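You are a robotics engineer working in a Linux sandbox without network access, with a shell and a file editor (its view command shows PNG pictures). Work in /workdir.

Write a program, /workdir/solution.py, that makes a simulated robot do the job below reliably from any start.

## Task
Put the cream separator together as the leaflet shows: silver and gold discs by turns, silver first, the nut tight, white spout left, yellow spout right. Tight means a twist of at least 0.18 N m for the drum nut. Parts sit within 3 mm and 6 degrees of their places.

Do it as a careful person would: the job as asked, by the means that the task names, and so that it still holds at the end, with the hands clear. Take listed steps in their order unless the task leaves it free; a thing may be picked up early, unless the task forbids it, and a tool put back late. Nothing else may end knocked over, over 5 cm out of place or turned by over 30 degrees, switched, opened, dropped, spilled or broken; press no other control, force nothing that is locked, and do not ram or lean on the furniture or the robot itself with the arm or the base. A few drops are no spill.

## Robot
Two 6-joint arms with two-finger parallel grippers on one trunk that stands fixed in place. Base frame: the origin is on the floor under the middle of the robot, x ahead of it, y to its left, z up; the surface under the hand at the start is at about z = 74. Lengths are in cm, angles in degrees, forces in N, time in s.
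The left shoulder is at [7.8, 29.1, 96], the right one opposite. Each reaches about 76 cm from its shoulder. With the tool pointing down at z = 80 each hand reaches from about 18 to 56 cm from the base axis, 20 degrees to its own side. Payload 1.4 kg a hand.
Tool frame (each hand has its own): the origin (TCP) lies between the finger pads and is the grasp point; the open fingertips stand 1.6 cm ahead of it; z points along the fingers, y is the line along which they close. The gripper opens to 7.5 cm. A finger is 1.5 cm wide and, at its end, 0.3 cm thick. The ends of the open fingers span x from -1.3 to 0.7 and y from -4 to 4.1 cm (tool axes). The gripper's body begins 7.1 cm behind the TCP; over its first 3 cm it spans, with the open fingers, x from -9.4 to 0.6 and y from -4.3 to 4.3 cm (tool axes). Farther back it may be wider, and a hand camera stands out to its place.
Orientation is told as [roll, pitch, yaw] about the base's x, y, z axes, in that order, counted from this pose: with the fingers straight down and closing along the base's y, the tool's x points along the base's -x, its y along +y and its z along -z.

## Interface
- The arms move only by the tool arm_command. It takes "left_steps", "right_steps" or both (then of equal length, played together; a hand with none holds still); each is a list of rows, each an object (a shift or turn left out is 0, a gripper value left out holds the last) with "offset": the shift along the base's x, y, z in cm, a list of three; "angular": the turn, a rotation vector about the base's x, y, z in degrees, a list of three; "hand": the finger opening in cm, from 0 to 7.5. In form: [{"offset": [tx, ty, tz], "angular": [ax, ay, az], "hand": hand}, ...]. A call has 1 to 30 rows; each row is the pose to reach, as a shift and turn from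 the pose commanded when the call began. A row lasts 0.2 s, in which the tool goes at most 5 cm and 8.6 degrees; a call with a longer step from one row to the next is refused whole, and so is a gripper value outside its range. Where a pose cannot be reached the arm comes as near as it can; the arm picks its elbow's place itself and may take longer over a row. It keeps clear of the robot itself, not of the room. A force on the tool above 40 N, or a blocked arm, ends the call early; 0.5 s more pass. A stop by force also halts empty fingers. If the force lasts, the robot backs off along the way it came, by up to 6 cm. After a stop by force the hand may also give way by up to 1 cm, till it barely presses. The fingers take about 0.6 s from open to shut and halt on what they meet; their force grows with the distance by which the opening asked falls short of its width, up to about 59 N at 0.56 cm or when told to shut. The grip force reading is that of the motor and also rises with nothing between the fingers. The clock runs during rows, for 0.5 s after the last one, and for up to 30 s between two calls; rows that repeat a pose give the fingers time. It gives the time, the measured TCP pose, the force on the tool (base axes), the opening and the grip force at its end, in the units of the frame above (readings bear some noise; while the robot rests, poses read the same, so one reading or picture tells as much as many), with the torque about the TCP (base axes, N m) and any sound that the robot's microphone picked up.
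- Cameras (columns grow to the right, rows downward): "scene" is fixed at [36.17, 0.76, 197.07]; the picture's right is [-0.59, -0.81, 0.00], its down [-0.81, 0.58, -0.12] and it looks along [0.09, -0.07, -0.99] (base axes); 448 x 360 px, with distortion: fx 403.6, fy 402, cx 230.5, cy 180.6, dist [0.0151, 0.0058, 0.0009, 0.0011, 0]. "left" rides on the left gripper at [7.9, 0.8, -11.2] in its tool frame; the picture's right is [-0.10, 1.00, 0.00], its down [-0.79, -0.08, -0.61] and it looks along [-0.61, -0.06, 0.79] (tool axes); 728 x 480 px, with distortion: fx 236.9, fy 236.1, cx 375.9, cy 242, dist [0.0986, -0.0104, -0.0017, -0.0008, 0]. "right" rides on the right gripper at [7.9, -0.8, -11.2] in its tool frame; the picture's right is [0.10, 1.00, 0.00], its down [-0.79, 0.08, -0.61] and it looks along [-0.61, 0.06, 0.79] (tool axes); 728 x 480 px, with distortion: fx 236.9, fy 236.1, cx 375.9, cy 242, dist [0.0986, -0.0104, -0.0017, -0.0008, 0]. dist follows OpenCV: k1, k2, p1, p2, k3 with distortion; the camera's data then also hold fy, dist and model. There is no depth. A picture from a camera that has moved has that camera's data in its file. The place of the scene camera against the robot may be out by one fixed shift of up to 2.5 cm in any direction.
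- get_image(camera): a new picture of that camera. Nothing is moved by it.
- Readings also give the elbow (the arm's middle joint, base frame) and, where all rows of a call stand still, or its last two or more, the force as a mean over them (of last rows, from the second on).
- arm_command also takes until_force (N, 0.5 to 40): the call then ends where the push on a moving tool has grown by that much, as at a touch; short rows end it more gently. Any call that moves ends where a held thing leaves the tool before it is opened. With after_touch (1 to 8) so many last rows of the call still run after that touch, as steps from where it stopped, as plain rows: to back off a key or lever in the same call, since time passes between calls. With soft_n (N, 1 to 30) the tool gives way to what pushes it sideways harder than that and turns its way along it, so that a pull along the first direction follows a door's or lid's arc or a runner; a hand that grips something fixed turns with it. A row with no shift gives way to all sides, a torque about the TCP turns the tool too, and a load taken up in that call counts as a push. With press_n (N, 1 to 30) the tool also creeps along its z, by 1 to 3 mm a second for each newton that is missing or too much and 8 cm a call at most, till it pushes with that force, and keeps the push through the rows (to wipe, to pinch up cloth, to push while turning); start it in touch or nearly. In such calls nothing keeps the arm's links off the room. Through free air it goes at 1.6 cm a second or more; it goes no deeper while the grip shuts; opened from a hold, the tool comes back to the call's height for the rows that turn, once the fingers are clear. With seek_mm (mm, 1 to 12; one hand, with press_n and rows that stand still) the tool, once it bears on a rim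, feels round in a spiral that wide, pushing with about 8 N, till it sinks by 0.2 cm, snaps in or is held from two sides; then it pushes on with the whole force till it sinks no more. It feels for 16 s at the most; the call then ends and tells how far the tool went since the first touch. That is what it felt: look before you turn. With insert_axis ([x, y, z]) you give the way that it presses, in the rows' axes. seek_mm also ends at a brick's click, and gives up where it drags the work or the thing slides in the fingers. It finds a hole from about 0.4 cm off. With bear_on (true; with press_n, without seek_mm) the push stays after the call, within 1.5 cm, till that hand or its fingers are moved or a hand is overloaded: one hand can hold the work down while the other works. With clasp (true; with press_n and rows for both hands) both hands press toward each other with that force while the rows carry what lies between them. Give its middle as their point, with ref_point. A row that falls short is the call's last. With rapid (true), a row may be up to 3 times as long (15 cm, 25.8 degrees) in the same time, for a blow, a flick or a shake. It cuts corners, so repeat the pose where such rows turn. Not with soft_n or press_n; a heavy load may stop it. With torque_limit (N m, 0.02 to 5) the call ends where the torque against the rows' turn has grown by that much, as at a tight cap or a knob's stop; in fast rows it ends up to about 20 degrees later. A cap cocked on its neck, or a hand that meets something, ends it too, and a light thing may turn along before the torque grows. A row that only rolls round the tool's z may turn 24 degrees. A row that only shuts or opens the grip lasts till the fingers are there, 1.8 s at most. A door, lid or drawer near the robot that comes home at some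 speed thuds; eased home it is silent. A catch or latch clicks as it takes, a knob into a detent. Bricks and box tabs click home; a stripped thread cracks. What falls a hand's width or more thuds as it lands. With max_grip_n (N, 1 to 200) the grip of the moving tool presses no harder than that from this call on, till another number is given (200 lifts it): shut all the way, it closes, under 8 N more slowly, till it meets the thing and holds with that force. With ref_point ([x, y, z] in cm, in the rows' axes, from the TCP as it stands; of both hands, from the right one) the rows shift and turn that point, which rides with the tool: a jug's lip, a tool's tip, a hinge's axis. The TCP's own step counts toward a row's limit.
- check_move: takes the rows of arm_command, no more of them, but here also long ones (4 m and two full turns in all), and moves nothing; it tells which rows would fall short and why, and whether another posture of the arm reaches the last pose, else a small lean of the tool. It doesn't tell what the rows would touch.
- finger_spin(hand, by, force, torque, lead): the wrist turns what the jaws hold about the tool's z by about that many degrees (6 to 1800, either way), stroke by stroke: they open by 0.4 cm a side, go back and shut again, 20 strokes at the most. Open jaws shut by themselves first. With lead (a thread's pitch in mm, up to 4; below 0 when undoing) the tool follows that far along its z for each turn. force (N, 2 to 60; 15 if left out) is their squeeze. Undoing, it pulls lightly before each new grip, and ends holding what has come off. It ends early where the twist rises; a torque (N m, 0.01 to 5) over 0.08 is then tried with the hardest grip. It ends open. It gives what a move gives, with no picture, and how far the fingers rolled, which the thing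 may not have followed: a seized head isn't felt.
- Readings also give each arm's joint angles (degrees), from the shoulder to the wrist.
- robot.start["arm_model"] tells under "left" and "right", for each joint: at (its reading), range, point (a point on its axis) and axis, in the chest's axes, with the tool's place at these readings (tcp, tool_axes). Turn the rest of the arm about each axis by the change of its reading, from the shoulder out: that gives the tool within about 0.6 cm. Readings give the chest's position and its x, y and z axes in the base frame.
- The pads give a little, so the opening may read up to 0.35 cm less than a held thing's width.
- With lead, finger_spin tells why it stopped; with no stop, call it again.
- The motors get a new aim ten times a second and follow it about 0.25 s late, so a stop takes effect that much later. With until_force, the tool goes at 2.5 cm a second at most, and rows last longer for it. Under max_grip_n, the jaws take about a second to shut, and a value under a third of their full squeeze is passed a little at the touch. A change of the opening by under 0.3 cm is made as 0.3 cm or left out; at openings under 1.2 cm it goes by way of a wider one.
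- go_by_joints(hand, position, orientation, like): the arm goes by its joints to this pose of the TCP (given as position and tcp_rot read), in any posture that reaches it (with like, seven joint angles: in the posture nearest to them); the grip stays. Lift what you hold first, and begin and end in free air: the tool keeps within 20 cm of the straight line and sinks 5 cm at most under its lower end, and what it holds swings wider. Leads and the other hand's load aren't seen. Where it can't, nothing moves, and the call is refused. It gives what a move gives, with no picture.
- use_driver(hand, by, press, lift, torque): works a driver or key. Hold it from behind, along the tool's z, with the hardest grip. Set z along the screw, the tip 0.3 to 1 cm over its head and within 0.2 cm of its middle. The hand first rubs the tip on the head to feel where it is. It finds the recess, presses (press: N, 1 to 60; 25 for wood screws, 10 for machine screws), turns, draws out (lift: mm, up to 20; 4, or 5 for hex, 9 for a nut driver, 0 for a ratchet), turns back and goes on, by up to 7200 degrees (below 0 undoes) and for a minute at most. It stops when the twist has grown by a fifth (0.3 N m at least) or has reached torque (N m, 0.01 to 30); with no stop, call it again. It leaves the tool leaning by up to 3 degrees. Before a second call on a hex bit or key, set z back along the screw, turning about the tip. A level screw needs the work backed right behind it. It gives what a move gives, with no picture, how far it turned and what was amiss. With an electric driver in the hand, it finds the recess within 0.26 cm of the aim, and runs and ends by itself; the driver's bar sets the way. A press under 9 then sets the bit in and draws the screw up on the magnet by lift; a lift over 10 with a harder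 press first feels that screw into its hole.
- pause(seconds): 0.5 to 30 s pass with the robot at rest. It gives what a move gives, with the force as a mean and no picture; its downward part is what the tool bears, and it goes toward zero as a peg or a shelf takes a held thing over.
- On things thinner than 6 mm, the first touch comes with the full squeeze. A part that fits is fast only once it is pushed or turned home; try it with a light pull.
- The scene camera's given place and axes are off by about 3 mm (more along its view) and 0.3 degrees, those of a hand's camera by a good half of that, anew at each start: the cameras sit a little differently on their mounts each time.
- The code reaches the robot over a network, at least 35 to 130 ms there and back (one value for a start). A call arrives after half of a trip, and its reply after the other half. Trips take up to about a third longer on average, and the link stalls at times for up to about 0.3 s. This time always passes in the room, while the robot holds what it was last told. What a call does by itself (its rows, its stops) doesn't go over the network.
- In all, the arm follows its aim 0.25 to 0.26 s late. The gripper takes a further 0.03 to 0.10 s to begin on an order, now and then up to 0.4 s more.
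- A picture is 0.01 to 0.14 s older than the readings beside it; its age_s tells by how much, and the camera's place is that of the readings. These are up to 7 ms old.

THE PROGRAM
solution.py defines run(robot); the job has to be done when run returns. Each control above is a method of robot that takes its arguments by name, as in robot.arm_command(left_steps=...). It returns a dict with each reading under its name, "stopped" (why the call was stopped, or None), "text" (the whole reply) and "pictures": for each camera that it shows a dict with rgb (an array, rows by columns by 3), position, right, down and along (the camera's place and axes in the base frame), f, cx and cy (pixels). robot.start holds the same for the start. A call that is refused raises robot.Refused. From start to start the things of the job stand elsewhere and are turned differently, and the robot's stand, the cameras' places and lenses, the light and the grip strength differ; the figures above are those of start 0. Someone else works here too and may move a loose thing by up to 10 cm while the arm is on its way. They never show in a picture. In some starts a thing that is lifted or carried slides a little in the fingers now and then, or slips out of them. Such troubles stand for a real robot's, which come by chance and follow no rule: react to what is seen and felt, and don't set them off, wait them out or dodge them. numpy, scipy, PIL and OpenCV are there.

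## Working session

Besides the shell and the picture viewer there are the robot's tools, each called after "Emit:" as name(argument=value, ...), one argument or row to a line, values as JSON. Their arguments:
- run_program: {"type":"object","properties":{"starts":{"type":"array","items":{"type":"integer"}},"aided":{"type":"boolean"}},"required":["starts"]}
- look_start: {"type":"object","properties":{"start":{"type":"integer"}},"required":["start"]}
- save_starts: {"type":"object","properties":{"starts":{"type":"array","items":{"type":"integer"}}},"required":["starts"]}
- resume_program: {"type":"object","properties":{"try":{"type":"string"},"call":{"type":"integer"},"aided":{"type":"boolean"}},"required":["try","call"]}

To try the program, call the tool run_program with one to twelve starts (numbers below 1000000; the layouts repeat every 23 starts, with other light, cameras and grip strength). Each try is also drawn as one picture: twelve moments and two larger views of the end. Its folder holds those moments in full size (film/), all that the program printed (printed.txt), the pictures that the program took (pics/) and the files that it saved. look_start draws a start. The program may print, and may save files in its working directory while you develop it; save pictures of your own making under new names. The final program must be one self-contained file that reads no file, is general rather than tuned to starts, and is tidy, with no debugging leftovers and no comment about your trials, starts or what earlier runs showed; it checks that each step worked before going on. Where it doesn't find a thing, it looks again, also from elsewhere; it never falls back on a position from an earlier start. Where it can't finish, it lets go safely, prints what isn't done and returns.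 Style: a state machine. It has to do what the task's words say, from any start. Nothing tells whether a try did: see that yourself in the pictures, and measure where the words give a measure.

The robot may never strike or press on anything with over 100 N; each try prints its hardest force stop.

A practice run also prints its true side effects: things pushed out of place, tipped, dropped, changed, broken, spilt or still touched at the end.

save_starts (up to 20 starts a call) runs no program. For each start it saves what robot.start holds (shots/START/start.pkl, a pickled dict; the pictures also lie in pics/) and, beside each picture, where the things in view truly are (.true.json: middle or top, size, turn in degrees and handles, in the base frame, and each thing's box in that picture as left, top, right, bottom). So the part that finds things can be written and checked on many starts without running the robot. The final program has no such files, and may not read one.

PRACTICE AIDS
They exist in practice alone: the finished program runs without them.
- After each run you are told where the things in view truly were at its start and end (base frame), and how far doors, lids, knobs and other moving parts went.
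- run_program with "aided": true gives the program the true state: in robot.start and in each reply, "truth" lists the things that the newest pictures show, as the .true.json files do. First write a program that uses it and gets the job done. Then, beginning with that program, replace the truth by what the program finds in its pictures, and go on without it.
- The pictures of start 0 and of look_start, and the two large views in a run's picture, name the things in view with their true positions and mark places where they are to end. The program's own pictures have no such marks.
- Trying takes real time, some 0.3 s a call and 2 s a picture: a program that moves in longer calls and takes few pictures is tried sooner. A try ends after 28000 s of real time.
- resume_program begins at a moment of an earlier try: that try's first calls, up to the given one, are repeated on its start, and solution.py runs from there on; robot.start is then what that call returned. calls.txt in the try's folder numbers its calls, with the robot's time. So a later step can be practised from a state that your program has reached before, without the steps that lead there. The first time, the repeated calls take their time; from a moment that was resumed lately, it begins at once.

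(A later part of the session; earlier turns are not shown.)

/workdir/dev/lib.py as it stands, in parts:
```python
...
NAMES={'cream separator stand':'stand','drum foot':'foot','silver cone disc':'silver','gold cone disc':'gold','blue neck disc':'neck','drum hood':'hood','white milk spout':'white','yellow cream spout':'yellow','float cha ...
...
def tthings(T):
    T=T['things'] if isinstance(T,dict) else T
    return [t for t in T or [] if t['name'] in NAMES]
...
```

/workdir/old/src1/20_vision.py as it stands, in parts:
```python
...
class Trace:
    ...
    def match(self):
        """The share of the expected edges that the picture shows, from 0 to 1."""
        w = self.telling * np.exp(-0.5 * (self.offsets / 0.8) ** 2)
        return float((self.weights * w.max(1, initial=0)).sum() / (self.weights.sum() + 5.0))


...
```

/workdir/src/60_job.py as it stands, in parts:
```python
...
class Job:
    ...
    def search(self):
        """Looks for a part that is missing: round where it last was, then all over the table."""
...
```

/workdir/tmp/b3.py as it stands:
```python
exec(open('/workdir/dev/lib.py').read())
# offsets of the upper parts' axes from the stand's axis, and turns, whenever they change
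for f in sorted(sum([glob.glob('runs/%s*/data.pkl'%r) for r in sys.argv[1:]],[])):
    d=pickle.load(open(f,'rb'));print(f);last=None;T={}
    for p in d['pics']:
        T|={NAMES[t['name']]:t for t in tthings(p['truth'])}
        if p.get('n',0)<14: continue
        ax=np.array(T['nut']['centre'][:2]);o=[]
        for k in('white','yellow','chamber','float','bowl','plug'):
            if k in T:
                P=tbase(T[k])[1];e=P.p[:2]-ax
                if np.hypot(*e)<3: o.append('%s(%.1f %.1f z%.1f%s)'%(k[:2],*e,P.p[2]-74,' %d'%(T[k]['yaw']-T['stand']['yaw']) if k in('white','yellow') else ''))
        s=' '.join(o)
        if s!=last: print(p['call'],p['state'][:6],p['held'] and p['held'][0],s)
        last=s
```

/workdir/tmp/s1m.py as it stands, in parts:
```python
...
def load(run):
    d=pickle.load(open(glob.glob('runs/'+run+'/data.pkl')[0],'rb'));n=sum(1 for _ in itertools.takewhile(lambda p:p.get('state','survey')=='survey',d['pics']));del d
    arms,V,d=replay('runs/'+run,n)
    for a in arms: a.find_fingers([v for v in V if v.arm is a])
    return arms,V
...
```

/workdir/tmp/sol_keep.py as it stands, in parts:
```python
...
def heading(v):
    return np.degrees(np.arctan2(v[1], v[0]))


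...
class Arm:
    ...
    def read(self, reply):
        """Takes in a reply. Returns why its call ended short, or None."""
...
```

```bash
cd /workdir; for s in 47 48; do echo == $s; sed -n '/pick white/,$p' runs/046_start$s/log.txt | grep -E "pick |lowered|placed|MISSED|lined|felt" | cut -c1-130; done
```

```text
== 47
678 pick white right [ 35.   -41.48  74.97] tilt 15.00 
693   lined [-0.42 -0.3  -0.04] lean 1.33
695   lined [-0.05  0.03 -0.03] lean 0.21
704   lined [ 0.18  0.05 -0.14] lean 0.42
708   felt 0.20
709 lowered white [0.1  0.07 0.05] proud 0.08 lean 0.4 [-1.1  0.3 -0.5]
711 lowered white [0.08 0.03 0.03] proud 0.04 lean 0.2 [ 0.8  0.3 -1. ]
715 placed white [ 0.08  0.08 -0.11] lean 0.5 off -1.8 m 0.65 w 354
717 placed white [ 0.04  0.05 -0.09] lean 0.6 off -3.8 m 0.67 w 284
719 placed white [ 0.06 -0.01 -0.01] lean 0.1 off -2.8 m 0.70 w 254
719 STATE pick 15 pic 150
719 pick yellow right [ 50.43 -18.59  74.76] tilt 15.00 
733   lined [-0.18  0.2  -0.12] lean 0.61
739   lined [0.12 0.05 0.02] lean 0.06
744   felt 0.19
745 lowered yellow [ 0.02 -0.03  0.23] proud 0.24 lean 0.1 [0.8 0.3 0.2]
749 placed yellow [0.15 0.04 0.04] lean 0.2 off 0.1 m 0.65 w 412
751 placed yellow [ 0.14  0.04 -0.15] lean 1.4 off -0.0 m 0.72 w 296
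751 STATE pick 16 pic 158
751 pick chamber right [ 72.6  -22.55  74.41] tilt 60.00 
766   lined [-0.24  0.06 -0.47] lean 1.43
771   felt 0.03
772 lowered chamber [-0.07 -0.18  0.07] proud 0.10 lean 0.3 [-1.1  0.6 -0.4]
774 lowered chamber [0.16 0.09 0.03] proud 0.08 lean 0.5 [-1.1 -0.8 -0.3]
776 lowered chamber [ 0.02 -0.06  0.24] proud 0.26 lean 0.2 [ 0.6  0.7 -0.5]
780 placed chamber [ 0.02 -0.04  0.  ] lean 0.4 off 0.0 m 0.75 w 304
780 STATE pick 17 pic 166
780 pick float right [ 35.   -41.48  74.97] tilt 20.00 
795   lined [-0.16 -0.02 -0.08] lean 0.99
799   lined [-0.03  0.01 -0.25] lean 0.58
803   felt 0.06
804 lowered float [ 0.03 -0.04  0.11] proud 0.13 lean 0.3 [0.4 1.  0.5]
808 placed float [ 0.01 -0.06  0.18] lean 0.5 off 0.0 m 0.74 w 100
808 STATE pick 18 pic 173
808 pick bowl right [ 66.2  -44.28  74.76] tilt 45.00 
823   lined [ 0.23  0.5  -0.08] lean 2.13
825   lined [ 0.   -0.03  0.03] lean 0.36
830   felt 0.17
831 lowered bowl [-0.11 -0.12  0.13] proud 0.16 lean 0.3 [ 1.4  1.2 -1.1]
833 lowered bowl [-0.04 -0.28  0.2 ] proud 0.24 lean 0.4 [-1.  -1.1 -2.8]
835 lowered bowl [0.06 0.03 0.02] proud 0.03 lean 0.2 [-1.3 -1.9 -3.1]
839 placed bowl [-0.03 -0.09  0.09] lean 1.0 off 0.0 m 0.78 w 360
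839 STATE pick 19 pic 182
839 pick plug right [ 38.68 -25.1   74.99] tilt 40.00 
856   lined [ 0.05  0.09 -0.2 ] lean 0.88
864 placed plug [0.04 0.03 0.  ] lean 3.3 off 0.0 m 0.77 w 82
866 placed plug [ 0.07 -0.05  0.09] lean 2.8 off 0.0 m 0.73 w 92
== 48
713 pick white right [ 42.4  -51.82  74.97] tilt 5.00 
728   lined [-0.16  0.01 -0.19] lean 0.40
738   lined [ 0.01 -0.   -0.21] lean 0.49
742   felt 0.02
743 lowered white [ 0.   -0.04 -0.04] proud -0.00 lean 0.4 [ 0.2 -0.9 -0.7]
747 placed white [ 0.05  0.04 -0.08] lean 0.5 off 0.6 m 0.64 w 407
749 placed white [ 0.11  0.06 -0.23] lean 0.8 off 0.1 m 0.62 w 285
749 STATE pick 15 pic 150
749 pick yellow right [ 51.57 -27.93  74.83] tilt 15.00 
763   lined [0.   0.18 0.12] lean 0.47
768   lined [-0.17  0.06 -0.02] lean 0.36
773   felt 0.23
774 lowered yellow [0.02 0.07 0.27] proud 0.28 lean 0.2 [ 0.  -0.3  0.1]
778 placed yellow [ 0.03  0.03 -0.04] lean 0.1 off 0.2 m 0.64 w 413
780 placed yellow [ 0.16 -0.01 -0.26] lean 0.8 off 0.1 m 0.71 w 288
780 STATE pick 16 pic 158
780 pick chamber right [ 69.75 -32.43  74.65] tilt 45.00 
794   lined [ 0.15  0.09 -0.02] lean 0.16
799   felt 0.02
800 lowered chamber [-0.07 -0.02  0.01] proud 0.05 lean 0.5 [-0.2 -0.3  0.3]
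804 placed chamber [-0.03 -0.02  0.07] lean 0.5 off 0.0 m 0.73 w 354
804 STATE pick 17 pic 164
804 pick float right [ 42.4  -51.82  74.97] tilt 15.00 
819   lined [ 0.02 -0.02 -0.09] lean 0.86
823   lined [ 0.02  0.02 -0.08] lean 0.23
829   felt 0.15
830 lowered float [-0.03 -0.01  0.14] proud 0.16 lean 0.5 [ 1.9  1.7 -0.6]
834 placed float [-0.07 -0.03  0.16] lean 0.4 off 0.0 m 0.72 w 103
834 STATE pick 18 pic 171
834 pick bowl right [ 69.02 -56.71  74.91] tilt 65.00 
849   lined [ 0.17 -0.08 -0.03] lean 0.47
855   felt 0.49
856 lowered bowl [ 0.04 -0.35  0.52] proud 0.59 lean 0.7 [-1.5 -1.1  0.8]
858 lowered bowl [-0.06 -0.35  0.43] proud 0.47 lean 0.4 [-2.7 -4.1  0.1]
860 lowered bowl [-0.01 -0.28  0.22] proud 0.26 lean 0.5 [-6.8 -5.4  6.5]
862 lowered bowl [-0.09 -0.35  0.25] proud 0.32 lean 0.7 [-5.7 -5.6  5.5]
866 placed bowl [-0.22 -0.18  0.22] lean 0.5 off 0.0 m 0.57 w 102
866 STATE pick 19 pic 180
866 pick plug right [ 40.22 -34.47  74.91] tilt 35.00 
882   lined [-0.02  0.13 -0.06] lean 0.47
890 placed plug [ 0.03  0.02 -0.02] lean 0.8 off 0.0 m 0.69 w 83
892 placed plug [ 0.04 -0.09 -0.03] lean 0.7 off 0.0 m 0.71 w 91
```

```bash
cd /workdir; head -1 runs/046_start47/log.txt | cut -c1-1200; grep -n -A6 "pick float" runs/046_start47/log.txt | cut -c1-150; grep -n -A6 "pick white" runs/046_start47/log.txt | cut -c1-150; export OMP_NUM_THREADS=1 OPENBLAS_NUM_THREADS=1; sed -i "s/ax=np.array(T\['nut'\]\['centre'\]\[:2\])/ax=tbase(T['stand'])[1].p[:2]/" tmp/b3.py; python tmp/b3.py 046_start47 046_start48
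```

```text
51 found 20 [('yellow', [50.4, -18.6, 74.8], 1), ('stand', [50.5, 0.5, 74.0], 0), ('chamber', [72.6, -22.5, 74.4], 8), ('neck', [34.2, 36.9, 74.9], 1), ('gold', [43.8, 35.3, 76.1], 0), ('silver', [43.8, 44.0, 76.1], 0), ('silver', [52.5, 35.3, 76.1], 0), ('silver', [60.6, 24.7, 76.0], 0), ('gold', [52.5, 44.0, 76.1], 0), ('float', [37.6, -14.9, 74.9], 1), ('silver', [60.6, 33.7, 76.0], 0), ('gold', [43.8, 52.8, 76.1], 0), ('silver', [52.5, 52.8, 76.1], 0), ('gold', [35.0, 52.7, 76.2], 0), ('bowl', [66.2, -44.3, 74.8], 1), ('white', [35.0, -41.5, 75.0], 0), ('foot', [39.1, 22.7, 74.8], 0), ('hood', [49.6, 24.7, 74.7], 0), ('nut', [36.6, 45.7, 74.8], 0), ('plug', [38.7, -25.1, 75.0], 2)]
532:651 pick float right [ 37.62 -14.9   74.94] tilt 15.00 ASIDE
533-655   seen float [-0.08  0.1   0.09] m 0.76 lean 0.4
534-657   seen float [-0.03  0.13 -0.02] m 0.78 lean 0.3
535-658   at grip [-0.07  0.01 -0.05] None
536-659   width 1.47
537-662   held m 0.80 w 93 shown 0.76
538-662   in hand [ 0.15  0.03 -0.1 ] [-0.21  0.38 -0.04] o 1.47
--
684:780 pick float right [ 35.   -41.48  74.97] tilt 20.00 
685-784   seen float [0.07 0.05 0.16] m 0.74 lean 0.5
686-786   seen float [-0.06 -0.05 -0.05] m 0.79 lean 0.8
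687-787   at grip [ 0.09 -0.04 -0.01] None
688-788   width 1.47
689-791   held m 0.77 w 92 shown 0.78
690-791   in hand [ 0.02  0.04 -0.04] [-0.16  0.2  -0.03] o 1.47
555:678 pick white right [ 35.   -41.48  74.97] tilt 15.00 
556-682   seen white [0.01 0.09 0.1 ] m 0.64 lean 1.0
557-684   seen white [-0.02 -0.09 -0.03] m 0.61 lean 1.0
558-685   at grip [-0.05 -0.04 -0.04] None
559-686   width 0.32
560-689   held m 0.63 w 450 shown 0.77
561-689   in hand [0.04 0.01 0.  ] [ 1.34 -1.54  1.1 ] o 0.30
runs/046_start47/data.pkl
504 check None 
693 line_u white wh(-0.4 -0.2 z20.3 -5)
695 line_u white wh(-0.0 0.0 z20.4 -4)
704 lower white wh(0.2 0.0 z12.4 -4)
709 centre white wh(0.0 0.0 z11.3 -5)
711 centre white wh(0.0 -0.1 z11.2 -5)
715 check None wh(0.1 0.0 z11.0 -5)
733 line_u yellow wh(0.1 0.0 z11.0 -5) ye(-0.2 0.2 z20.4 0)
739 lower yellow wh(0.1 0.0 z11.0 -5) ye(0.2 0.1 z17.4 -1)
745 centre yellow wh(0.1 0.0 z11.0 -5) ye(0.1 0.0 z16.1 -1)
749 check None wh(0.1 0.0 z11.0 -5) ye(0.2 0.1 z15.9 -1)
766 line_u chamber wh(0.1 0.0 z11.0 -5) ye(0.2 0.1 z15.9 -1) ch(-0.2 0.2 z20.8)
772 centre chamber wh(0.1 0.0 z11.0 -5) ye(0.1 0.0 z15.9 -1) ch(-0.0 -0.0 z19.8)
774 centre chamber wh(0.1 0.0 z11.0 -5) ye(0.1 0.0 z15.9 -1) ch(0.2 0.1 z19.8)
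776 centre chamber wh(0.1 0.0 z11.0 -5) ye(0.1 0.0 z15.9 -1) ch(-0.0 -0.0 z20.0)
780 check None wh(0.1 0.0 z11.0 -5) ye(0.1 0.0 z15.9 -1) ch(-0.0 -0.0 z19.8)
831 centre bowl wh(0.1 0.0 z11.0 -5) ye(0.1 0.0 z15.9 -1) ch(-0.0 -0.1 z19.8)
835 centre bowl wh(0.1 0.0 z11.0 -5) ye(0.1 0.0 z15.9 -1) ch(0.1 0.1 z19.8)
runs/046_start48/data.pkl
532 check None 
728 line_u white wh(-0.2 0.1 z20.3 -2)
738 lower white wh(-0.0 0.1 z12.4 -2)
743 centre white wh(-0.0 0.1 z11.1 -2)
747 check None wh(0.1 0.1 z11.0 -1)
763 line_u yellow wh(0.1 0.1 z11.0 -1) ye(0.0 0.1 z20.6 -2)
768 lower yellow wh(0.1 0.1 z11.0 -1) ye(-0.2 0.0 z17.4 -2)
774 centre yellow wh(0.1 0.1 z11.0 -1) ye(0.0 0.0 z16.2 -2)
778 check None wh(0.1 0.1 z11.0 -1) ye(0.0 0.0 z15.9 -2)
794 line_u chamber wh(0.1 0.1 z11.0 -1) ye(0.0 0.0 z15.9 -2) ch(0.1 0.1 z21.3)
800 centre chamber wh(0.1 0.1 z11.0 -1) ye(-0.1 0.0 z15.9 -2) ch(-0.2 0.0 z19.8)
804 check None wh(0.1 0.1 z11.0 -1) ye(-0.1 0.0 z15.9 -1) ch(-0.1 0.1 z19.8)
856 centre bowl wh(-0.0 0.2 z11.0 -3) ye(-0.1 0.3 z16.0 -3) ch(-0.1 0.5 z19.8)
858 centre bowl wh(0.1 0.2 z11.0 -2) ye(0.0 0.3 z16.0 -2) ch(0.2 0.5 z19.8)
860 centre bowl wh(0.1 0.2 z11.0 -2) ye(0.1 0.4 z16.0 -2) ch(0.2 0.6 z19.9)
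862 centre bowl wh(0.1 0.2 z11.0 -2) ye(0.1 0.4 z16.1 -2) ch(0.2 0.7 z19.9)
866 check None wh(0.1 0.2 z11.0 -2) ye(0.0 0.2 z15.9 -2) ch(0.0 0.4 z19.8)
```

```bash
cd /workdir; export OMP_NUM_THREADS=1 OPENBLAS_NUM_THREADS=1; sed -n '/pick bowl/,/pick plug/p' runs/046_start48/log.txt | cut -c1-150; cat dev/pic.py; python dev/pic.py 046_start48 173,174,175,179 0.9 2
```

```text
834 pick bowl right [ 69.02 -56.71  74.91] tilt 65.00 
838   seen bowl [ 0.04  0.24 -0.02] m 0.57 lean 8.2
840   seen bowl [0.11 0.   0.05] m 0.63 lean 7.4
841   at grip [-0.09 -0.06  0.02] None
842   width 0.77
845   in hand [ 0. -0.  0.] [-0.  0. -0.] o 0.76
845 STATE carry 18 pic 174
848 STATE line_up 18 pic 174
849   in hand [ 0. -0.  0.] [-0.  0. -0.] o 0.75
849   stack [-0.06  0.01  0.08] lean 0.1 m 0.54 w 52 [0.21 0.18 0.12]
849   lined [ 0.17 -0.08 -0.03] lean 0.47
851 STATE lower 18 pic 175
852   low 24.26 [-0.03 -0.11 24.36] [-0.1  0.5 -1.5]
853   low 23.91 [-0.12 -0.16 23.92] [-0.5  0.7 -0.7]
854   low 23.57 [ 0.07 -0.06 23.71] [ 0.1 -0.4 -0.2]
855   low 23.22 [ 0.2   0.06 23.59] [-1.5 -1.1  0.8]
855   felt 0.49
855 STATE centre 18 pic 175
856   in hand [-0.  0. -0.] [-0. -0. -0.] o 0.75
856   stack [0.14 0.4  0.05] lean 0.1 m 0.62 w 62 [0.22 0.2  0.1 ]
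856 lowered bowl [ 0.04 -0.35  0.52] proud 0.59 lean 0.7 [-1.5 -1.1  0.8]
858   in hand [ 0.  0. -0.] [ 0. -0.  0.] o 0.75
858   stack [ 0.19  0.04 -0.05] lean 0.1 m 0.45 w 60 [0.25 0.22 0.12]
858 lowered bowl [-0.06 -0.35  0.43] proud 0.47 lean 0.4 [-2.7 -4.1  0.1]
860   in hand [-0.  0. -0.] [ 0. -0.  0.] o 0.75
860   stack [0.   0.12 0.08] lean 0.1 m 0.50 w 60 [0.24 0.22 0.11]
860 lowered bowl [-0.01 -0.28  0.22] proud 0.26 lean 0.5 [-6.8 -5.4  6.5]
862   in hand [ 0.  0. -0.] [0. 0. 0.] o 0.75
862   stack [0.14 0.14 0.08] lean 0.2 m 0.51 w 59 [0.24 0.22 0.11]
862 lowered bowl [-0.09 -0.35  0.25] proud 0.32 lean 0.7 [-5.7 -5.6  5.5]
862 STATE let_go 18 pic 179
865 STATE check 19 pic 179
866   stack [-0.11 -0.21 -0.1 ] lean 0.0 m 0.51 w 33 [0.26 0.23 0.15]
866 placed bowl [-0.22 -0.18  0.22] lean 0.5 off 0.0 m 0.57 w 102
866 STATE choose 19 pic 180
866 STATE pick 19 pic 180
866 pick plug right [ 40.22 -34.47  74.91] tilt 35.00 
import sys,pickle,cv2,numpy as np,glob
# pic.py run idx,.. [scale cols x0,y0,x1,y1] : pictures with fitted traces
d=pickle.load(open(glob.glob('/workdir/runs/'+sys.argv[1]+'*/data.pkl')[0],'rb'))
A=sys.argv+[None]*5
idx=[int(x) for x in A[2].split(',')];sc=float(A[3] or 1);cols=int(A[4] or 2);box=[int(x) for x in (A[5] or '0,0,728,330').split(',')]
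ims=[]
for i in idx:
    p=d['pics'][i];im=p['pic']['rgb'][:,:,::-1]
    if im.shape[1]!=728: im=np.pad(im,((0,120),(0,280),(0,0)))
    im=cv2.resize((255*(im[box[1]:box[3],box[0]:box[2]]/255.)**.8).astype(np.uint8),None,fx=sc,fy=sc,interpolation=cv2.INTER_CUBIC)
    F=p.get('fits',[]) if not A[6] else []
    for (m,px),c in zip(F[-3:],[(255,0,255),(0,255,0),(255,255,0)]):
        for u in (px-box[:2]+.5)*sc-.5: cv2.circle(im,(int(u[0]*8),int(u[1]*8)),7,c,-1,cv2.LINE_AA,3)
    cv2.putText(im,'%d %s %s'%(i,p.get('state',''),[float(f[0]) for f in F[-3:]]),(5,16),0,0.5,(0,255,0),2);ims.append(im)
while len(ims)%cols: ims.append(ims[0]*0)
cv2.imwrite('/workdir/tmp/a.png',np.vstack([np.hstack(ims[i:i+cols]) for i in range(0,len(ims),cols)]))
```

View /workdir/tmp/a.png

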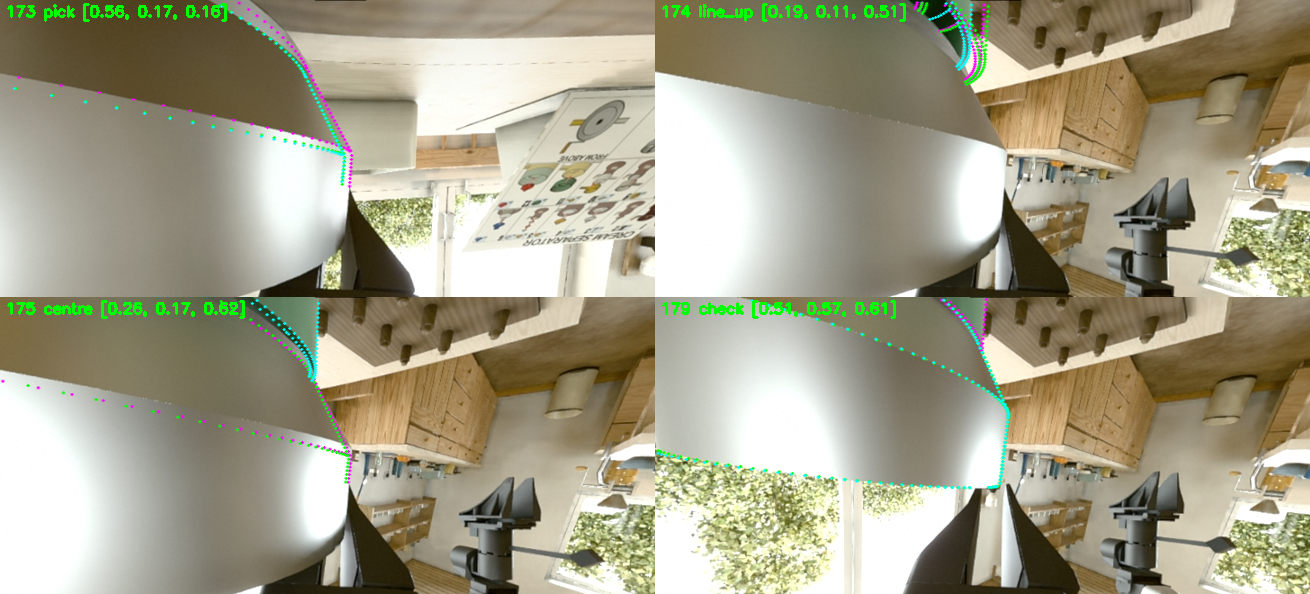

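```bash
cd /workdir; cat > tmp/t1.py <<'E'
import re,glob,sys
rows=[]
for f in sorted(glob.glob('runs/04[1-9]*/log.txt')+glob.glob('runs/05*/log.txt')):
    cur=None
    for l in open(f):
        m=re.match(r'\d+ pick (\w+) (\w+) \[.*\] tilt ([\d.]+) (ASIDE)?',l)
        if m: cur=dict(run=f[5:-8],kind=m[1],tilt=float(m[3]),aside=m[4],shown=[],w=[],sd=[],low=0);rows.append(cur);st=''
        if not cur: continue
        if 'STATE' in l: st=l.split()[2]
        if st in('line_up','centre','lower'):
            m=re.search(r'held m ([\d.]+) w (\d+) shown ([\d.]+)',l)
            if m: cur['shown'].append((float(m[1]),int(m[2]),float(m[3])))
            m=re.search(r'stack .* m ([\d.]+) w (\d+) \[(.*)\]',l)
            if m: cur['w'].append(int(m[2]));cur['sd'].append(max(map(float,m[3].split()[:2])))
            cur['low']+='lowered' in l
for k in sys.argv[1:]:
    for r in sorted([r for r in rows if r['kind']==k and not r['aside'] and r['w']],key=lambda r:r['tilt']):
        print(k,r['run'],r['tilt'],r['shown'][-1:] ,'w',r['w'][0],r['w'][-1],'sd',r['sd'][-1],'n',r['low'])
E
python tmp/t1.py bowl chamber; sed -n '/pick bowl/,/pick plug/p' runs/046_start35/log.txt | grep -E "pick |held|hand|width|felt|lowered|placed|seen" | cut -c1-150
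```

```text
bowl 043_start20 25.0 [(0.8, 299, 0.65)] w 161 114 sd 0.1 n 3
bowl 043_start49 25.0 [(0.82, 290, 0.64)] w 179 135 sd 0.06 n 2
bowl 046_start35 25.0 [(0.79, 307, 0.68)] w 189 158 sd 0.05 n 1
bowl 043_start14 30.0 [(0.79, 265, 0.6)] w 154 151 sd 0.09 n 3
bowl 046_start28 30.0 [(0.78, 286, 0.66)] w 189 155 sd 0.06 n 1
bowl 043_start16 35.0 [(0.72, 252, 0.61)] w 227 195 sd 0.06 n 2
bowl 042_start27 40.0 [] w 121 97 sd 0.11 n 1
bowl 046_start23 40.0 [(0.73, 202, 0.51)] w 124 91 sd 0.11 n 4
bowl 046_start47 45.0 [(0.7, 202, 0.52)] w 83 71 sd 0.13 n 3
bowl 042_start29 50.0 [] w 107 105 sd 0.07 n 4
bowl 042_start38 50.0 [] w 149 127 sd 0.07 n 4
bowl 043_start9 50.0 [(0.67, 76, 0.46)] w 96 64 sd 0.13 n 3
bowl 046_start52 50.0 [(0.68, 74, 0.45)] w 92 66 sd 0.13 n 8
bowl 046_start48 65.0 [] w 52 59 sd 0.24 n 4
chamber 043_start16 25.0 [(0.69, 412, 0.83)] w 287 240 sd 0.03 n 1
chamber 043_start20 25.0 [(0.66, 394, 0.82)] w 310 247 sd 0.03 n 1
chamber 042_start27 35.0 [] w 244 200 sd 0.04 n 1
chamber 042_start29 35.0 [] w 306 225 sd 0.04 n 2
chamber 046_start28 35.0 [(0.7, 353, 0.8)] w 294 220 sd 0.04 n 1
chamber 046_start52 35.0 [(0.69, 343, 0.79)] w 307 252 sd 0.04 n 1
chamber 043_start14 40.0 [(0.76, 322, 0.8)] w 240 192 sd 0.04 n 1
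chamber 043_start9 40.0 [(0.71, 325, 0.8)] w 253 211 sd 0.04 n 1
chamber 043_start12 45.0 [(0.71, 269, 0.75)] w 301 218 sd 0.05 n 2
chamber 046_start35 45.0 [(0.74, 283, 0.78)] w 289 209 sd 0.05 n 1
chamber 046_start48 45.0 [(0.71, 283, 0.79)] w 258 183 sd 0.06 n 1
chamber 046_start23 50.0 [(0.81, 262, 0.73)] w 283 215 sd 0.04 n 1
chamber 042_start38 55.0 [] w 253 218 sd 0.05 n 1
chamber 042_start36 60.0 [] w 257 262 sd 0.05 n 1
chamber 043_start49 60.0 [(0.84, 104, 0.75)] w 209 244 sd 0.04 n 1
chamber 046_start47 60.0 [(0.78, 107, 0.75)] w 207 198 sd 0.05 n 3
823 pick bowl right [ 73.92 -51.18  74.51] tilt 70.00 ASIDE
827   seen bowl [-0.12  0.13 -0.13] m 0.68 lean 7.6
829   seen bowl [-0.08 -0.14  0.02] m 0.58 lean 7.4
831   width 0.51
834   held m 0.62 w 70 shown 0.41
834   in hand [-0.04 -0.06  0.38] [ 0.52 -1.76  0.68] o 0.51
850   felt -0.05
853 STATE pick 18 pic 175
853 pick bowl right [ 51.29 -29.84  74.78] tilt 25.00 
857   seen bowl [0.61 0.17 0.02] m 0.85 lean 0.7
860   seen bowl [ 0.02 -0.04 -0.02] m 0.87 lean 0.6
862   width 0.31
865   held m 0.83 w 307 shown 0.68
865   in hand [ 0.19  0.03 -0.15] [-1.04  0.13 -1.17] o 0.31
868   held m 0.80 w 307 shown 0.68
868   in hand [-0.01 -0.01  0.  ] [ 0.07 -0.03 -0.01] o 0.31
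873   felt 0.10
874   held m 0.79 w 307 shown 0.68
874   in hand [ 0.    0.01 -0.01] [-0.06  0.01  0.01] o 0.31
874 lowered bowl [-0.06  0.01  0.05] proud 0.10 lean 0.6 [-1.2  0.5 -2. ]
878 placed bowl [-0.07 -0.02  0.09] lean 0.8 off 0.0 m 0.82 w 406
878 STATE pick 19 pic 181
878 pick plug right [ 39.8  -36.3   74.96] tilt 35.00 
```

```bash
cd /workdir; export OMP_NUM_THREADS=1 OPENBLAS_NUM_THREADS=1; cat > tmp/y1.py <<'E'
exec(open('/workdir/dev/lib.py').read())
import re
for f in sorted(sum([glob.glob('runs/%s*/data.pkl'%r) for r in sys.argv[1:]],[])):
    d=pickle.load(open(f,'rb'));T={};log=open(f[:-8]+'log.txt').read();o=[];first={}
    for p in d['pics']:
        T|={NAMES[t['name']]:t for t in tthings(p.get('truth'))}
        if p.get('state')=='check' and p['n'] in(14,15): first[('white','yellow')[p['n']-14]]=T[('white','yellow')[p['n']-14]]['yaw']
        if 'things' in p and p['n']==14 and p['state']=='check': S=[heading(t[2][:,0]) for t in p['things'] if t[0]=='stand'][0]
    if len(first)<2: continue
    s=T['stand']['yaw']
    print(f[5:-9],'stand true %d est %.1f'%(s+90,S),'|',*['%s true %d end %d seen %s |'%(k,first[k]-s,T[k]['yaw']-s,re.findall('placed %s.*off (\S+)'%k,log)) for k in('white','yellow')])
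E
python tmp/y1.py 042 043 046
```

```text
042_start27 stand true 0 est -1.7 | white true 190 end -2 seen ['-0.2', '-0.1'] | yellow true 2 end -1 seen ['0.6', '0.2'] |
042_start29 stand true 2 est -0.3 | white true -1 end -2 seen ['-0.0', '-0.1'] | yellow true -1 end -1 seen ['0.6', '0.3'] |
042_start36 stand true -1 est -2.0 | white true 174 end 3 seen ['-0.0', '3.5'] | yellow true 0 end 3 seen ['0.8', '0.7'] |
042_start38 stand true -2 est -1.3 | white true 2 end 1 seen ['0.1', '-0.2'] | yellow true 93 end 2 seen ['0.9', '0.5'] |
043_start12 stand true 2 est 0.0 | white true -2 end -2 seen ['-0.1', '-0.7'] | yellow true -2 end -1 seen ['0.7', '0.9'] |
043_start14 stand true 2 est 1.8 | white true -2 end 0 seen ['0.1', '-0.1'] | yellow true 1 end 1 seen ['0.1', '-0.4'] |
043_start16 stand true 1 est -0.6 | white true 181 end -1 seen ['1.2', '0.5'] | yellow true -4 end -1 seen ['0.1', '-0.3'] |
043_start20 stand true 4 est 1.6 | white true -4 end -3 seen ['-0.1', '-0.4'] | yellow true -4 end -2 seen ['0.7', '0.4'] |
043_start49 stand true -1 est -0.1 | white true 1 end 0 seen ['-0.1', '-0.6'] | yellow true 1 end 1 seen ['0.5', '0.1'] |
043_start9 stand true 1 est -0.3 | white true -4 end -2 seen ['0.0', '-0.1'] | yellow true -1 end -1 seen ['0.2', '-0.2'] |
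046_start23 stand true 3 est 1.7 | white true -3 end -2 seen ['-0.1', '-0.2'] | yellow true -3 end 0 seen ['0.8', '0.2'] |
046_start28 stand true -2 est -1.2 | white true 191 end 1 seen ['-0.2', '0.2'] | yellow true 2 end 1 seen ['0.1', '-0.1'] |
046_start35 stand true 3 est 1.4 | white true -3 end -2 seen ['0.0', '-0.3'] | yellow true -3 end -1 seen ['0.8', '0.4'] |
046_start47 stand true 1 est -0.3 | white true 188 end -5 seen ['-1.8', '-3.8', '-2.8'] | yellow true -1 end -1 seen ['0.1', '-0.0'] |
046_start48 stand true 0 est -2.5 | white true 112 end -2 seen ['0.6', '0.1'] | yellow true 1 end -2 seen ['0.2', '0.1'] |
046_start52 stand true -1 est -0.7 | white true 2 end 1 seen ['-0.2', '-0.4'] | yellow true 2 end 2 seen ['0.6', '0.3'] |/workdir/tmp/y1.py:11: SyntaxWarning: invalid escape sequence '\S'
  print(f[5:-9],'stand true %d est %.1f'%(s+90,S),'|',*['%s true %d end %d seen %s |'%(k,first[k]-s,T[k]['yaw']-s,re.findall('placed %s.*off (\S+)'%k,log)) for k in('white','yellow')])
```

```bash
cd /workdir; cat src/10_vision.py
```

```text
# ---------------------------------------------------------------- pictures and edge fitting

# Outline of the left hand in its own picture, shut and wide open; the right hand is its mirror image.
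FINGER_OUTLINES = np.array([
    [[[375, 209], [380, 225], [385, 330], [313, 330], [317, 300], [365, 238]],
     [[314, 214], [320, 228], [319, 360], [207, 328], [215, 313], [288, 243]]],
    [[[378, 209], [372, 222], [372, 330], [445, 330], [432, 287], [388, 237]],
     [[441, 203], [438, 215], [449, 330], [577, 330], [540, 292], [470, 238]]]], float)
PALM_OUTLINE = np.array([[205, 318], [585, 305], [585, 480], [205, 480]], float)


class View:
    """One picture with its lens and the pose of its camera (x right, y down, z along)."""

    def __init__(self, picture, hand=None, opening=None):
        self.rgb = np.ascontiguousarray(picture["rgb"])
        self.focal = np.array([picture["f"], picture.get("fy", picture["f"])], float)
        self.centre = np.array([picture["cx"], picture["cy"]], float)
        self.dist = np.array(picture.get("dist", np.zeros(5)), float)
        self.pose = Pose(picture["position"], squared_up([picture["right"], picture["down"], picture["along"]]))
        self.size = np.array(self.rgb.shape[1::-1])
        self.white = max(float(np.percentile(self.rgb[::4, ::4, 1], 90)), 100.0)
        r, g, b = cv2.split(cv2.GaussianBlur(self.rgb.astype(np.float32), (0, 0), 0.5) / self.white)
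        self.tone = cv2.merge([(r + g + b) / 3, 0.9 * (r - g), 0.7 * ((r + g) / 2 - b)])
        self.free = np.ones(self.rgb.shape[:2], np.uint8)
        if hand:
            for outline in [f[0] + opening / 7.5 * (f[1] - f[0]) for f in FINGER_OUTLINES] + [PALM_OUTLINE]:
                outline = outline if hand == "left" else outline * [-1, 1] + [2 * self.centre[0], 0]
                cv2.fillPoly(self.free, [np.round(outline).astype(np.int32)], 0)
            self.free = cv2.erode(self.free, np.ones((9, 9), np.uint8))
        self.free[:3], self.free[-3:], self.free[:, :3], self.free[:, -3:] = 0, 0, 0, 0
        self.smooth = cv2.GaussianBlur(self.rgb, (0, 0), 1.0)

    @cached_property
    def grain(self):
        """At each pixel, the doubled direction of the edge there; its length tells how clear the edge is."""
        gx, gy = (cv2.Sobel(self.tone, cv2.CV_32F, *d, scale=1.5 / 8) for d in ((1, 0), (0, 1)))
        xx, xy, yy = (gx * gx).sum(2), (gx * gy).sum(2), (gy * gy).sum(2)
        energy = xx + yy + (0.07 * (self.tone[..., 0] + 0.2)) ** 2
        return cv2.GaussianBlur(np.dstack([xx - yy, 2 * xy]) / energy[..., None], (0, 0), 0.8)

    def likeness(self, colour, pixels):
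        """How well some pixels keep within a colour's three ranges, from 0 to 1."""
        r, g, b = np.moveaxis(self.lookup(self.smooth, pixels).astype(np.float32) + 4, -1, 0)
        out = 1.0
        for hue, (low, high), soft in zip(np.log([r / g, b / g, (r + g + b) / 3 / self.white]), colour, (0.08, 0.12, 0.3)):
            out = out * np.clip(0.5 + np.minimum(hue - low, high - hue) / (2 * soft), 0, 1)
        return out

    def project(self, points):
        """Pixels of points in the base frame; what lies outside the lens's field gets a far pixel."""
        c = (points - self.pose.p) @ self.pose.R
        depth = np.maximum(c[..., 2], 1e-3)
        x, y = c[..., 0] / depth, c[..., 1] / depth
        r2 = np.minimum(x * x + y * y, 4.0)
        k1, k2, p1, p2, k3 = self.dist
        k = 1 + r2 * (k1 + r2 * (k2 + r2 * k3))
        uv = np.stack([x * k + 2 * p1 * x * y + p2 * (r2 + 2 * x * x),
                       y * k + 2 * p2 * x * y + p1 * (r2 + 2 * y * y)], -1)
        return np.where(r2[..., None] < 4.0, uv * self.focal + self.centre, -1e3)

    def sees(self, pixels):
        i = np.clip(np.round(pixels).astype(int), 0, self.size - 1)
        return self.free[i[..., 1], i[..., 0]] > 0

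    def pixel_size(self, point):
        """About how many centimetres a pixel spans at that point."""
        return max((point - self.pose.p) @ self.pose.axis, 4.0) / self.focal[0]

    @staticmethod
    def lookup(image, pixels):
        """Bilinear values of an image at an array of pixels of any shape."""
        flat = pixels.reshape(-1, 2)
        padded = np.zeros((len(flat) // 512 * 512 + 512, 2), np.float32)
        padded[:len(flat)] = flat
        out = cv2.remap(image, padded.reshape(-1, 512, 2), None, cv2.INTER_LINEAR, borderMode=cv2.BORDER_REPLICATE)
        return out.reshape(len(padded), -1)[:len(flat)].reshape(pixels.shape[:-1] + image.shape[2:])

    def share(self, colour, points):
        """The mean likeness to a colour over the last axis of some points, and the part of them in sight."""
        pixels = self.project(points)
        seen = self.sees(pixels)
        return (self.likeness(colour, pixels) * seen).sum(-1) / (seen.sum(-1) + 1e-6), seen.mean(-1)

    def edge_peaks(self, pixels, normals, reach):
        """For each point: the offsets of the edges along its normal, and how telling each is (0 to 1)."""
        s = np.arange(-reach - 1.5, reach + 1.6, 0.5)
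        line = pixels[:, None] + s[:, None] * normals[:, None]
        side = 1.2 * normals[:, None, ::-1] * [1, -1]
        tone = sum(self.lookup(self.tone, line + k * side) for k in (-1, 0, 1)) / 3
        step = np.linalg.norm(tone[:, 3:] - tone[:, :-3], axis=2)
        clear = self.sees(line)
        a, b, c = step[:, :-2], step[:, 1:-1], step[:, 2:]
        peak = (b > a) & (b >= c) & clear[:, 4:-1] & clear[:, 1:-4]
        offsets = (s[4:-1] + s[1:-4]) / 2 + 0.25 * (a - c) / np.minimum(a - 2 * b + c, -1e-6) * peak
        faint = 0.06 * ((tone[:, 4:-1, 0] + tone[:, 1:-4, 0]) / 2 + 0.2)
        return offsets, peak * b * b / (b * b + faint * faint)

    def edge_score(self, points, tangents, weights):
        """How well edges through the points, along the tangents, fit the picture; sums over the last axis."""
        pixels = self.project(points)
        t = self.project(points + 0.02 * tangents) - pixels
        t /= np.linalg.norm(t, axis=-1, keepdims=True) + 1e-9
        facing = np.stack([t[..., 1] ** 2 - t[..., 0] ** 2, -2 * t[..., 0] * t[..., 1]], -1)
        weights = weights * self.sees(pixels)
        return (weights * (self.lookup(self.grain, pixels) * facing).sum(-1)).sum(-1), weights.sum(-1)


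class Shape:
    """A body of revolution, by a closed profile of (radius, height, weight of the edge at that corner).

    Lines (start, end, weight) and rods (start, end, radius, weight) are what tells its turn about its axis."""

    def __init__(self, profile, colour=None, lines=(), rods=(), period=360.0):
        self.profile = np.array(profile, float)
        self.colour, self.period = colour, period
        self.lines = [(np.array(a, float), np.array(b, float), w) for a, b, w in lines]
        self.rods = [(np.array(a, float), np.array(b, float), r, w) for a, b, r, w in rods]
        self.radius, self.height = self.profile[:, :2].max(0)
        self.middle = UP * self.height / 2
        self.extent = max([np.hypot(self.radius, self.height / 2)] + [np.linalg.norm(b - self.middle) + r for _, b, r, _ in self.rods])

    def skin(self, count):
        """Points spread evenly over the surface."""
        corners = self.profile[:, :2]
        areas = np.linalg.norm(np.diff(corners, axis=0), axis=1) * (corners[1:, 0] + corners[:-1, 0])
        edges = np.r_[0, np.cumsum(areas)] / areas.sum()
        r, z = (np.interp((np.arange(count) + 0.5) / count, edges, c) for c in corners.T)
        a = 2.39996 * np.arange(count)
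        return np.c_[r * np.cos(a), r * np.sin(a), z]

    @cached_property
    def landmarks(self):
        """A few points that span the body."""
        return np.vstack([self.skin(14)] + [rod[:2] for rod in self.rods])

    @cached_property
    def balls(self):
        """Centres and radii of small balls that stand for the body when it is carried."""
        out = [np.c_[self.skin(160), np.zeros(160)]]
        out += [np.c_[np.linspace(a, b, 6), np.full(6, r)] for a, b, r, _ in self.rods]
        return np.vstack(out)

    @cached_property
    def distance_map(self):
        solid = np.zeros((int(20 * (self.height + 4)), int(20 * (self.radius + 2))), np.uint8)
        cv2.fillPoly(solid, [np.round(20 * (self.profile[:, :2] + [0, 2])).astype(np.int32)], 1)
        return (cv2.distanceTransform(1 - solid, cv2.DIST_L2, 5) - cv2.distanceTransform(solid, cv2.DIST_L2, 5)) / 20

    def distance(self, points):
        """Signed distance of points in the body's frame from its surface."""
        place = np.stack([np.hypot(points[..., 0], points[..., 1]), points[..., 2] + 2], -1)
        inside = np.clip(place, 0, [self.radius + 1.9, self.height + 3.9])
        out = View.lookup(self.distance_map, 20 * inside) + 0.8 * np.linalg.norm(place - inside, axis=-1)
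        for a, b, r, _ in self.rods:
            u = np.clip((points - a) @ (b - a) / ((b - a) @ (b - a)), 0, 1)
            out = np.minimum(out, np.linalg.norm(points - a - u[..., None] * (b - a), axis=-1) - r)
        return out

    def hides(self, eye, points):
        """Which points lie behind the body as seen from the eye (all in the body's frame)."""
        (r0, z0), (r1, z1) = self.profile[:, :2].T, np.roll(self.profile[:, :2], -1, 0).T
        z1 = np.where(abs(z1 - z0) < 1e-3, z0 + 1e-3, z1)
        d = unit(eye - points)
        slope = (r1 - r0) / (z1 - z0)
        r = r0 + slope * (points[:, 2:] - z0)
        dr = slope * d[:, 2:]
        a = (d[:, :2] ** 2).sum(1)[:, None] - dr * dr
        b = (d[:, :2] * points[:, :2]).sum(1)[:, None] - r * dr
        c = (points[:, :2] ** 2).sum(1)[:, None] - r * r
        det = b * b - a * c
        root = np.sqrt(np.maximum(det, 0))
        far = np.linalg.norm(eye - points, axis=1)[:, None]
        hidden = np.zeros(len(points), bool)
        for sign in (-1, 1):
            t = (-b + sign * root) / np.where(abs(a) < 1e-9, 1e-9, a)
            u = (points[:, 2:] + t * d[:, 2:] - z0) / (z1 - z0)
            hidden |= ((det > 0) & (t > 0.08) & (t < far) & (u >= 0) & (u <= 1)).any(1)
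        return hidden

    @staticmethod
    def stroke(a, b, weight, spacing, place=-1.0):
        n = int(np.clip(np.linalg.norm(b - a) / spacing, 2, 40))
        u = (np.arange(n)[:, None] + 0.5) / n
        return np.c_[a + u * (b - a), np.tile(np.r_[unit(b - a), weight], (n, 1)), place + u]

    def round_edges(self, eye, spacing):
        found = []
        far, bearing = np.hypot(eye[0], eye[1]), np.arctan2(eye[1], eye[0])
        for i, (r, z, weight) in enumerate(self.profile):
            if weight > 0:
                n = int(np.clip(2 * np.pi * r / spacing, 12, 140))
                a = bearing + (np.arange(n) + 0.5) * 2 * np.pi / n
                c, s, one = np.cos(a), np.sin(a), np.ones(n)
                found.append(np.c_[r * c, r * s, z * one, -s, c, 0 * one, weight * one, i * one])
            r1, z1 = self.profile[(i + 1) % len(self.profile), :2]
            grazing = (r - (r1 - r) / (z1 - z) * (z - eye[2])) / (far + 1e-6) if z1 - z > 0.35 else 1.0
            if abs(grazing) < 0.97:
                for a in np.degrees(bearing + np.array([-1, 1]) * np.arccos(grazing)):
                    found.append(self.stroke(r * level(a) + z * UP, r1 * level(a) + z1 * UP, 1.0, spacing, i))
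        return found

    def straight_edges(self, eye, spacing):
        found = [self.stroke(a, b, weight, spacing) for a, b, weight in self.lines]
        for a, b, r, weight in self.rods:
            side = r * unit(np.cross(b - a, eye - a))
            found += [self.stroke(a + k * side, b + k * side, weight, spacing) for k in (-1, 1) if weight]
        return found

    def outline(self, eye, spacing, round_edges=True, straight_edges=False):
        """Points, tangents, weights and profile places of the edges that show from the eye."""
        found = np.vstack([np.zeros((0, 8))] + (self.round_edges(eye, spacing) if round_edges else [])
                          + (self.straight_edges(eye, spacing) if straight_edges else []))
        found = found[~self.hides(eye, found[:, :3] + 0.01 * unit(found[:, :3] * [1, 1, 0] + 1e-9))]
        return found[:, :3], found[:, 3:6], found[:, 6], found[:, 7]


class Trace:
    """A body's expected edges in one view, and the picture's edges near them."""

    def __init__(self, view, shape, pose, reach, hiders=(), turned=False):
        spacing = 4.0 * view.pixel_size(pose(shape.middle))
        local, tangents, weights, places = shape.outline(pose.inverse()(view.pose.p), spacing, True, turned)
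        points = pose(local)
        pixels = view.project(points)
        along = view.project(pose(local + 0.02 * tangents)) - pixels
        keep = view.sees(pixels) & (np.linalg.norm(along, axis=1) > 0.016 / spacing)
        for other, other_pose in hiders:
            back = other_pose.inverse()
            keep[keep] = ~other.hides(back(view.pose.p), back(points[keep]))
        self.shown = weights[keep].sum() / (weights.sum() + 1e-9)
        self.points, self.pixels, self.weights, self.places = points[keep], pixels[keep], weights[keep], places[keep]
        normals = unit(along[keep])[:, ::-1] * [1, -1]
        moved = view.project(self.points[:, None] + 0.01 * np.eye(3)) - self.pixels[:, None]
        self.slope = np.einsum("nij,nj->ni", moved, normals) / 0.01
        self.offsets, self.telling = view.edge_peaks(self.pixels, normals, reach)

    def jacobian(self, about):
        """Pixels along each normal per shift of the body and per turn of it about a point."""
        return np.c_[self.slope, np.cross(self.points - about, self.slope)]

    def pull(self, shift, blur):
        """Where the nearby edges draw each point, and how firmly."""
        w = self.telling * np.exp(-0.5 * ((self.offsets - shift[:, None]) / blur) ** 2)
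        total = w.sum(1)
        return (w * self.offsets).sum(1) / (total + 1e-9), self.weights * total / (total + 0.25)

    def hits(self):
        """The weight of the expected edges that the picture shows."""
        return float(self.weights @ (self.telling * np.exp(-0.5 * (self.offsets / 0.8) ** 2)).max(1, initial=0))


def spread(across, up, lean, turn_=0.1):
    """Covariance of a pose from how far it may be off: level and upright (cm), lean and turn (degrees)."""
    return np.diag(np.r_[across, across, up, np.radians([lean, lean, turn_])] ** 2)


def levered(doubt, lever):
    """The covariance of a pose at the end of a lever from the point to which a covariance refers."""
    slope = np.block([[np.eye(3), np.cross(lever, np.eye(3))], [np.zeros((3, 3)), np.eye(3)]])
    return slope @ doubt @ slope.T


BLURS = (2, 1.3, 0.9, 0.8)
WIDE_BLURS = (8, 5, 3.5, 2.5, 1.8, 1.3, 0.9, 0.8)


class Fit:
    """A rigid group of bodies [(shape, pose in the group)], moved from a guess onto the edges of one picture or more."""

    def __init__(self, view, group, guess, doubt, hiders=(), turned=False, blurs=BLURS, expected=None, more=()):
        self.view, self.more, self.group, self.hiders, self.turned, self.pose = view, more, group, list(hiders), turned, guess
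        expected = expected or guess
        prior = np.linalg.inv(doubt)
        for blur in blurs:
            traces = self.trace(2.5 * blur + 0.5)
            slopes = [t.jacobian(self.pose.p) for t in traces]
            off = np.r_[self.pose.p - expected.p, turn_vector(self.pose.R @ expected.R.T)]
            trust = 1 / blur ** 2 / (1 + sum(t.weights.sum() for t in traces) / 150)
            step = np.zeros(6)
            for _ in range(4):
                self.information, pull = np.zeros((6, 6)), -prior @ off
                for t, J in zip(traces, slopes):
                    aim, w = t.pull(J @ step, blur)
                    self.information += trust * J.T @ (J * w[:, None])
                    pull += trust * J.T @ (w * aim)
                step = np.linalg.solve(self.information + prior, pull)
            self.pose = Pose(self.pose.p + step[:3], turn(step[3:]) @ self.pose.R)
        self.doubt = np.linalg.inv(self.information + prior)
        self.traces = self.trace(2.0)
        self.weight = sum(t.weights.sum() for t in self.traces)
        self.match = sum(t.hits() for t in self.traces) / (self.weight + 5.0)
        self.shown = self.traces[0].shown

    def trace(self, reach):
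        bodies = [(shape, self.pose * place) for shape, place in self.group]
        return [Trace(view, *body, reach, self.hiders + [b for b in bodies if b is not body], self.turned)
                for view in (self.view, *self.more) for body in bodies]


def best_fit(view, shape, guesses, doubt, hiders, blurs=BLURS, expected=None):
    """The best of a body's fits from some guesses; the first has a small lead."""
    fits = [Fit(view, [(shape, Pose())], guess, doubt, hiders, True, blurs, expected) for guess in guesses]
    return max(fits, key=lambda fit: fit.match + 0.02 * (fit is fits[0]))


def turned_about(shape, pose):
    """A pose, and the same turned a little either way if that shows on the body."""
    return [pose] + [pose * Pose(R=spin(angle)) for angle in (-7, -3.5, 3.5, 7) if shape.lines]


def shift_scores(view, shape, pose, shifts, hiders):
    """For each of some small shifts of a body: how much of its outline a picture shows, and how much it could."""
    spacing = max(5 * view.pixel_size(pose(shape.middle)), 0.12 * shape.radius)
    local, tangents, weights, _ = shape.outline(pose.inverse()(view.pose.p), spacing)
    points, keep = pose(local), np.ones(len(local), bool)
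    for other, other_pose in hiders:
        keep &= ~other.hides(other_pose.inverse()(view.pose.p), other_pose.inverse()(points))
    points, tangents, weights = points[keep], tangents[keep] @ pose.R.T, weights[keep]
    t = view.project(points + 0.02 * tangents) - view.project(points)
    t /= np.linalg.norm(t, axis=1, keepdims=True) + 1e-9
    facing = np.c_[t[:, 1] ** 2 - t[:, 0] ** 2, -2 * t[:, 0] * t[:, 1]]
    pixels = view.project(points + shifts[:, None])
    w = weights * view.sees(pixels)
    return np.array([(w * (view.lookup(view.grain, pixels) * facing).sum(2)).sum(1), w.sum(1) + 0.2 * weights.sum() + 1])


def align(view, shape, pose, reach, depth, hiders=()):
    """The pose shifted across the line of sight and along it to where the edges fit best, and that score."""
    sight = unit(pose(shape.middle) - view.pose.p)
    size = view.pixel_size(pose(shape.middle))
    across = unit(np.cross(sight, view.pose.R[:, 1]))
    s = np.arange(-np.ceil(reach / size / 1.3), np.ceil(reach / size / 1.3) + 1) * size * 1.3
    shifts = (s[:, None, None] * across + s[None, :, None] * np.cross(sight, across)).reshape(-1, 3)
    shifts = shifts[np.linalg.norm(shifts, axis=1) < reach + size]
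    stride = 1.5 * size * np.linalg.norm(pose.p - view.pose.p) / max(shape.radius, shape.height / 2)
    layers = stride * np.arange(-np.round(depth / stride), np.round(depth / stride) + 1)
    shifts = (shifts + layers[:, None, None] * sight).reshape(-1, 3)
    scores = np.concatenate([np.divide(*shift_scores(view, shape, pose, some, hiders)) for some in np.array_split(shifts, len(shifts) // 5000 + 1)])
    return pose.shifted(shifts[scores.argmax()]), scores.max()


def turn_scores(view, shape, pose, turns, hiders=()):
    """Evidence in one picture for each of some turns (degrees) of a body about its own axis."""
    scores = []
    for angle in turns:
        turned = pose * Pose(R=spin(angle))
        local, tangents, weights, _ = shape.outline(turned.inverse()(view.pose.p), 0.3, False, True)
        points = turned(local)
        for other, other_pose in hiders:
            weights = weights * ~other.hides(other_pose.inverse()(view.pose.p), other_pose.inverse()(points))
        total, weight = view.edge_score(points, tangents @ turned.R.T, weights)
        scores.append(total - 0.15 * weight)
    return np.array(scores)


def colour_peaks(view, shape, rest, area, count):
    """The places in an area (x and y limits) where a body resting as given would best cover its colour."""
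    step = float(np.clip(0.2 * shape.radius, 0.4, 0.9))
    x, y = np.meshgrid(np.arange(*area[0], step), np.arange(*area[1], step))
    places = np.stack([x, y, 0 * x], -1)
    middles = places + rest(shape.middle)
    near = view.sees(view.project(middles)) & (np.linalg.norm(middles - view.pose.p, axis=2) < 32 + 4 * shape.radius)
    score = np.zeros(x.shape, np.float32)
    score[near], seen = view.share(shape.colour, places[near][:, None] + rest(0.9 * (shape.skin(36) - shape.middle) + shape.middle))
    near[near] = (score[near] > 0.3) & (seen > 0.55)
    score[~near] = 0
    skin = rest(shape.skin(36)) - rest(shape.middle)
    sight = unit(middles[near] - view.pose.p)[:, None]
    flat = skin - (skin * sight).sum(2, keepdims=True) * sight
    across = unit(np.cross(sight, UP))
    a = np.radians(np.arange(0, 360, 30))[:, None]
    ways = np.cos(a) * across + np.sin(a) * np.cross(sight, across)
    halo = ways * (np.einsum("nkj,nmj->nkm", ways, flat).max(2, keepdims=True) * 1.1 + 0.6)
    score[near] -= 0.6 * view.share(shape.colour, middles[near][:, None] + halo)[0]
    window = np.ones((2 * int(0.8 * shape.radius / step) + 1,) * 2, np.uint8)
    score += 1e-5 * np.random.default_rng(0).random(score.shape).astype(np.float32)
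    peaks = np.argwhere((score == cv2.dilate(score, window)) & (score > 0.2))
    return [rest.shifted(places[i, j]) for i, j in sorted(peaks, key=lambda p: -score[p[0], p[1]])[:count]]
```

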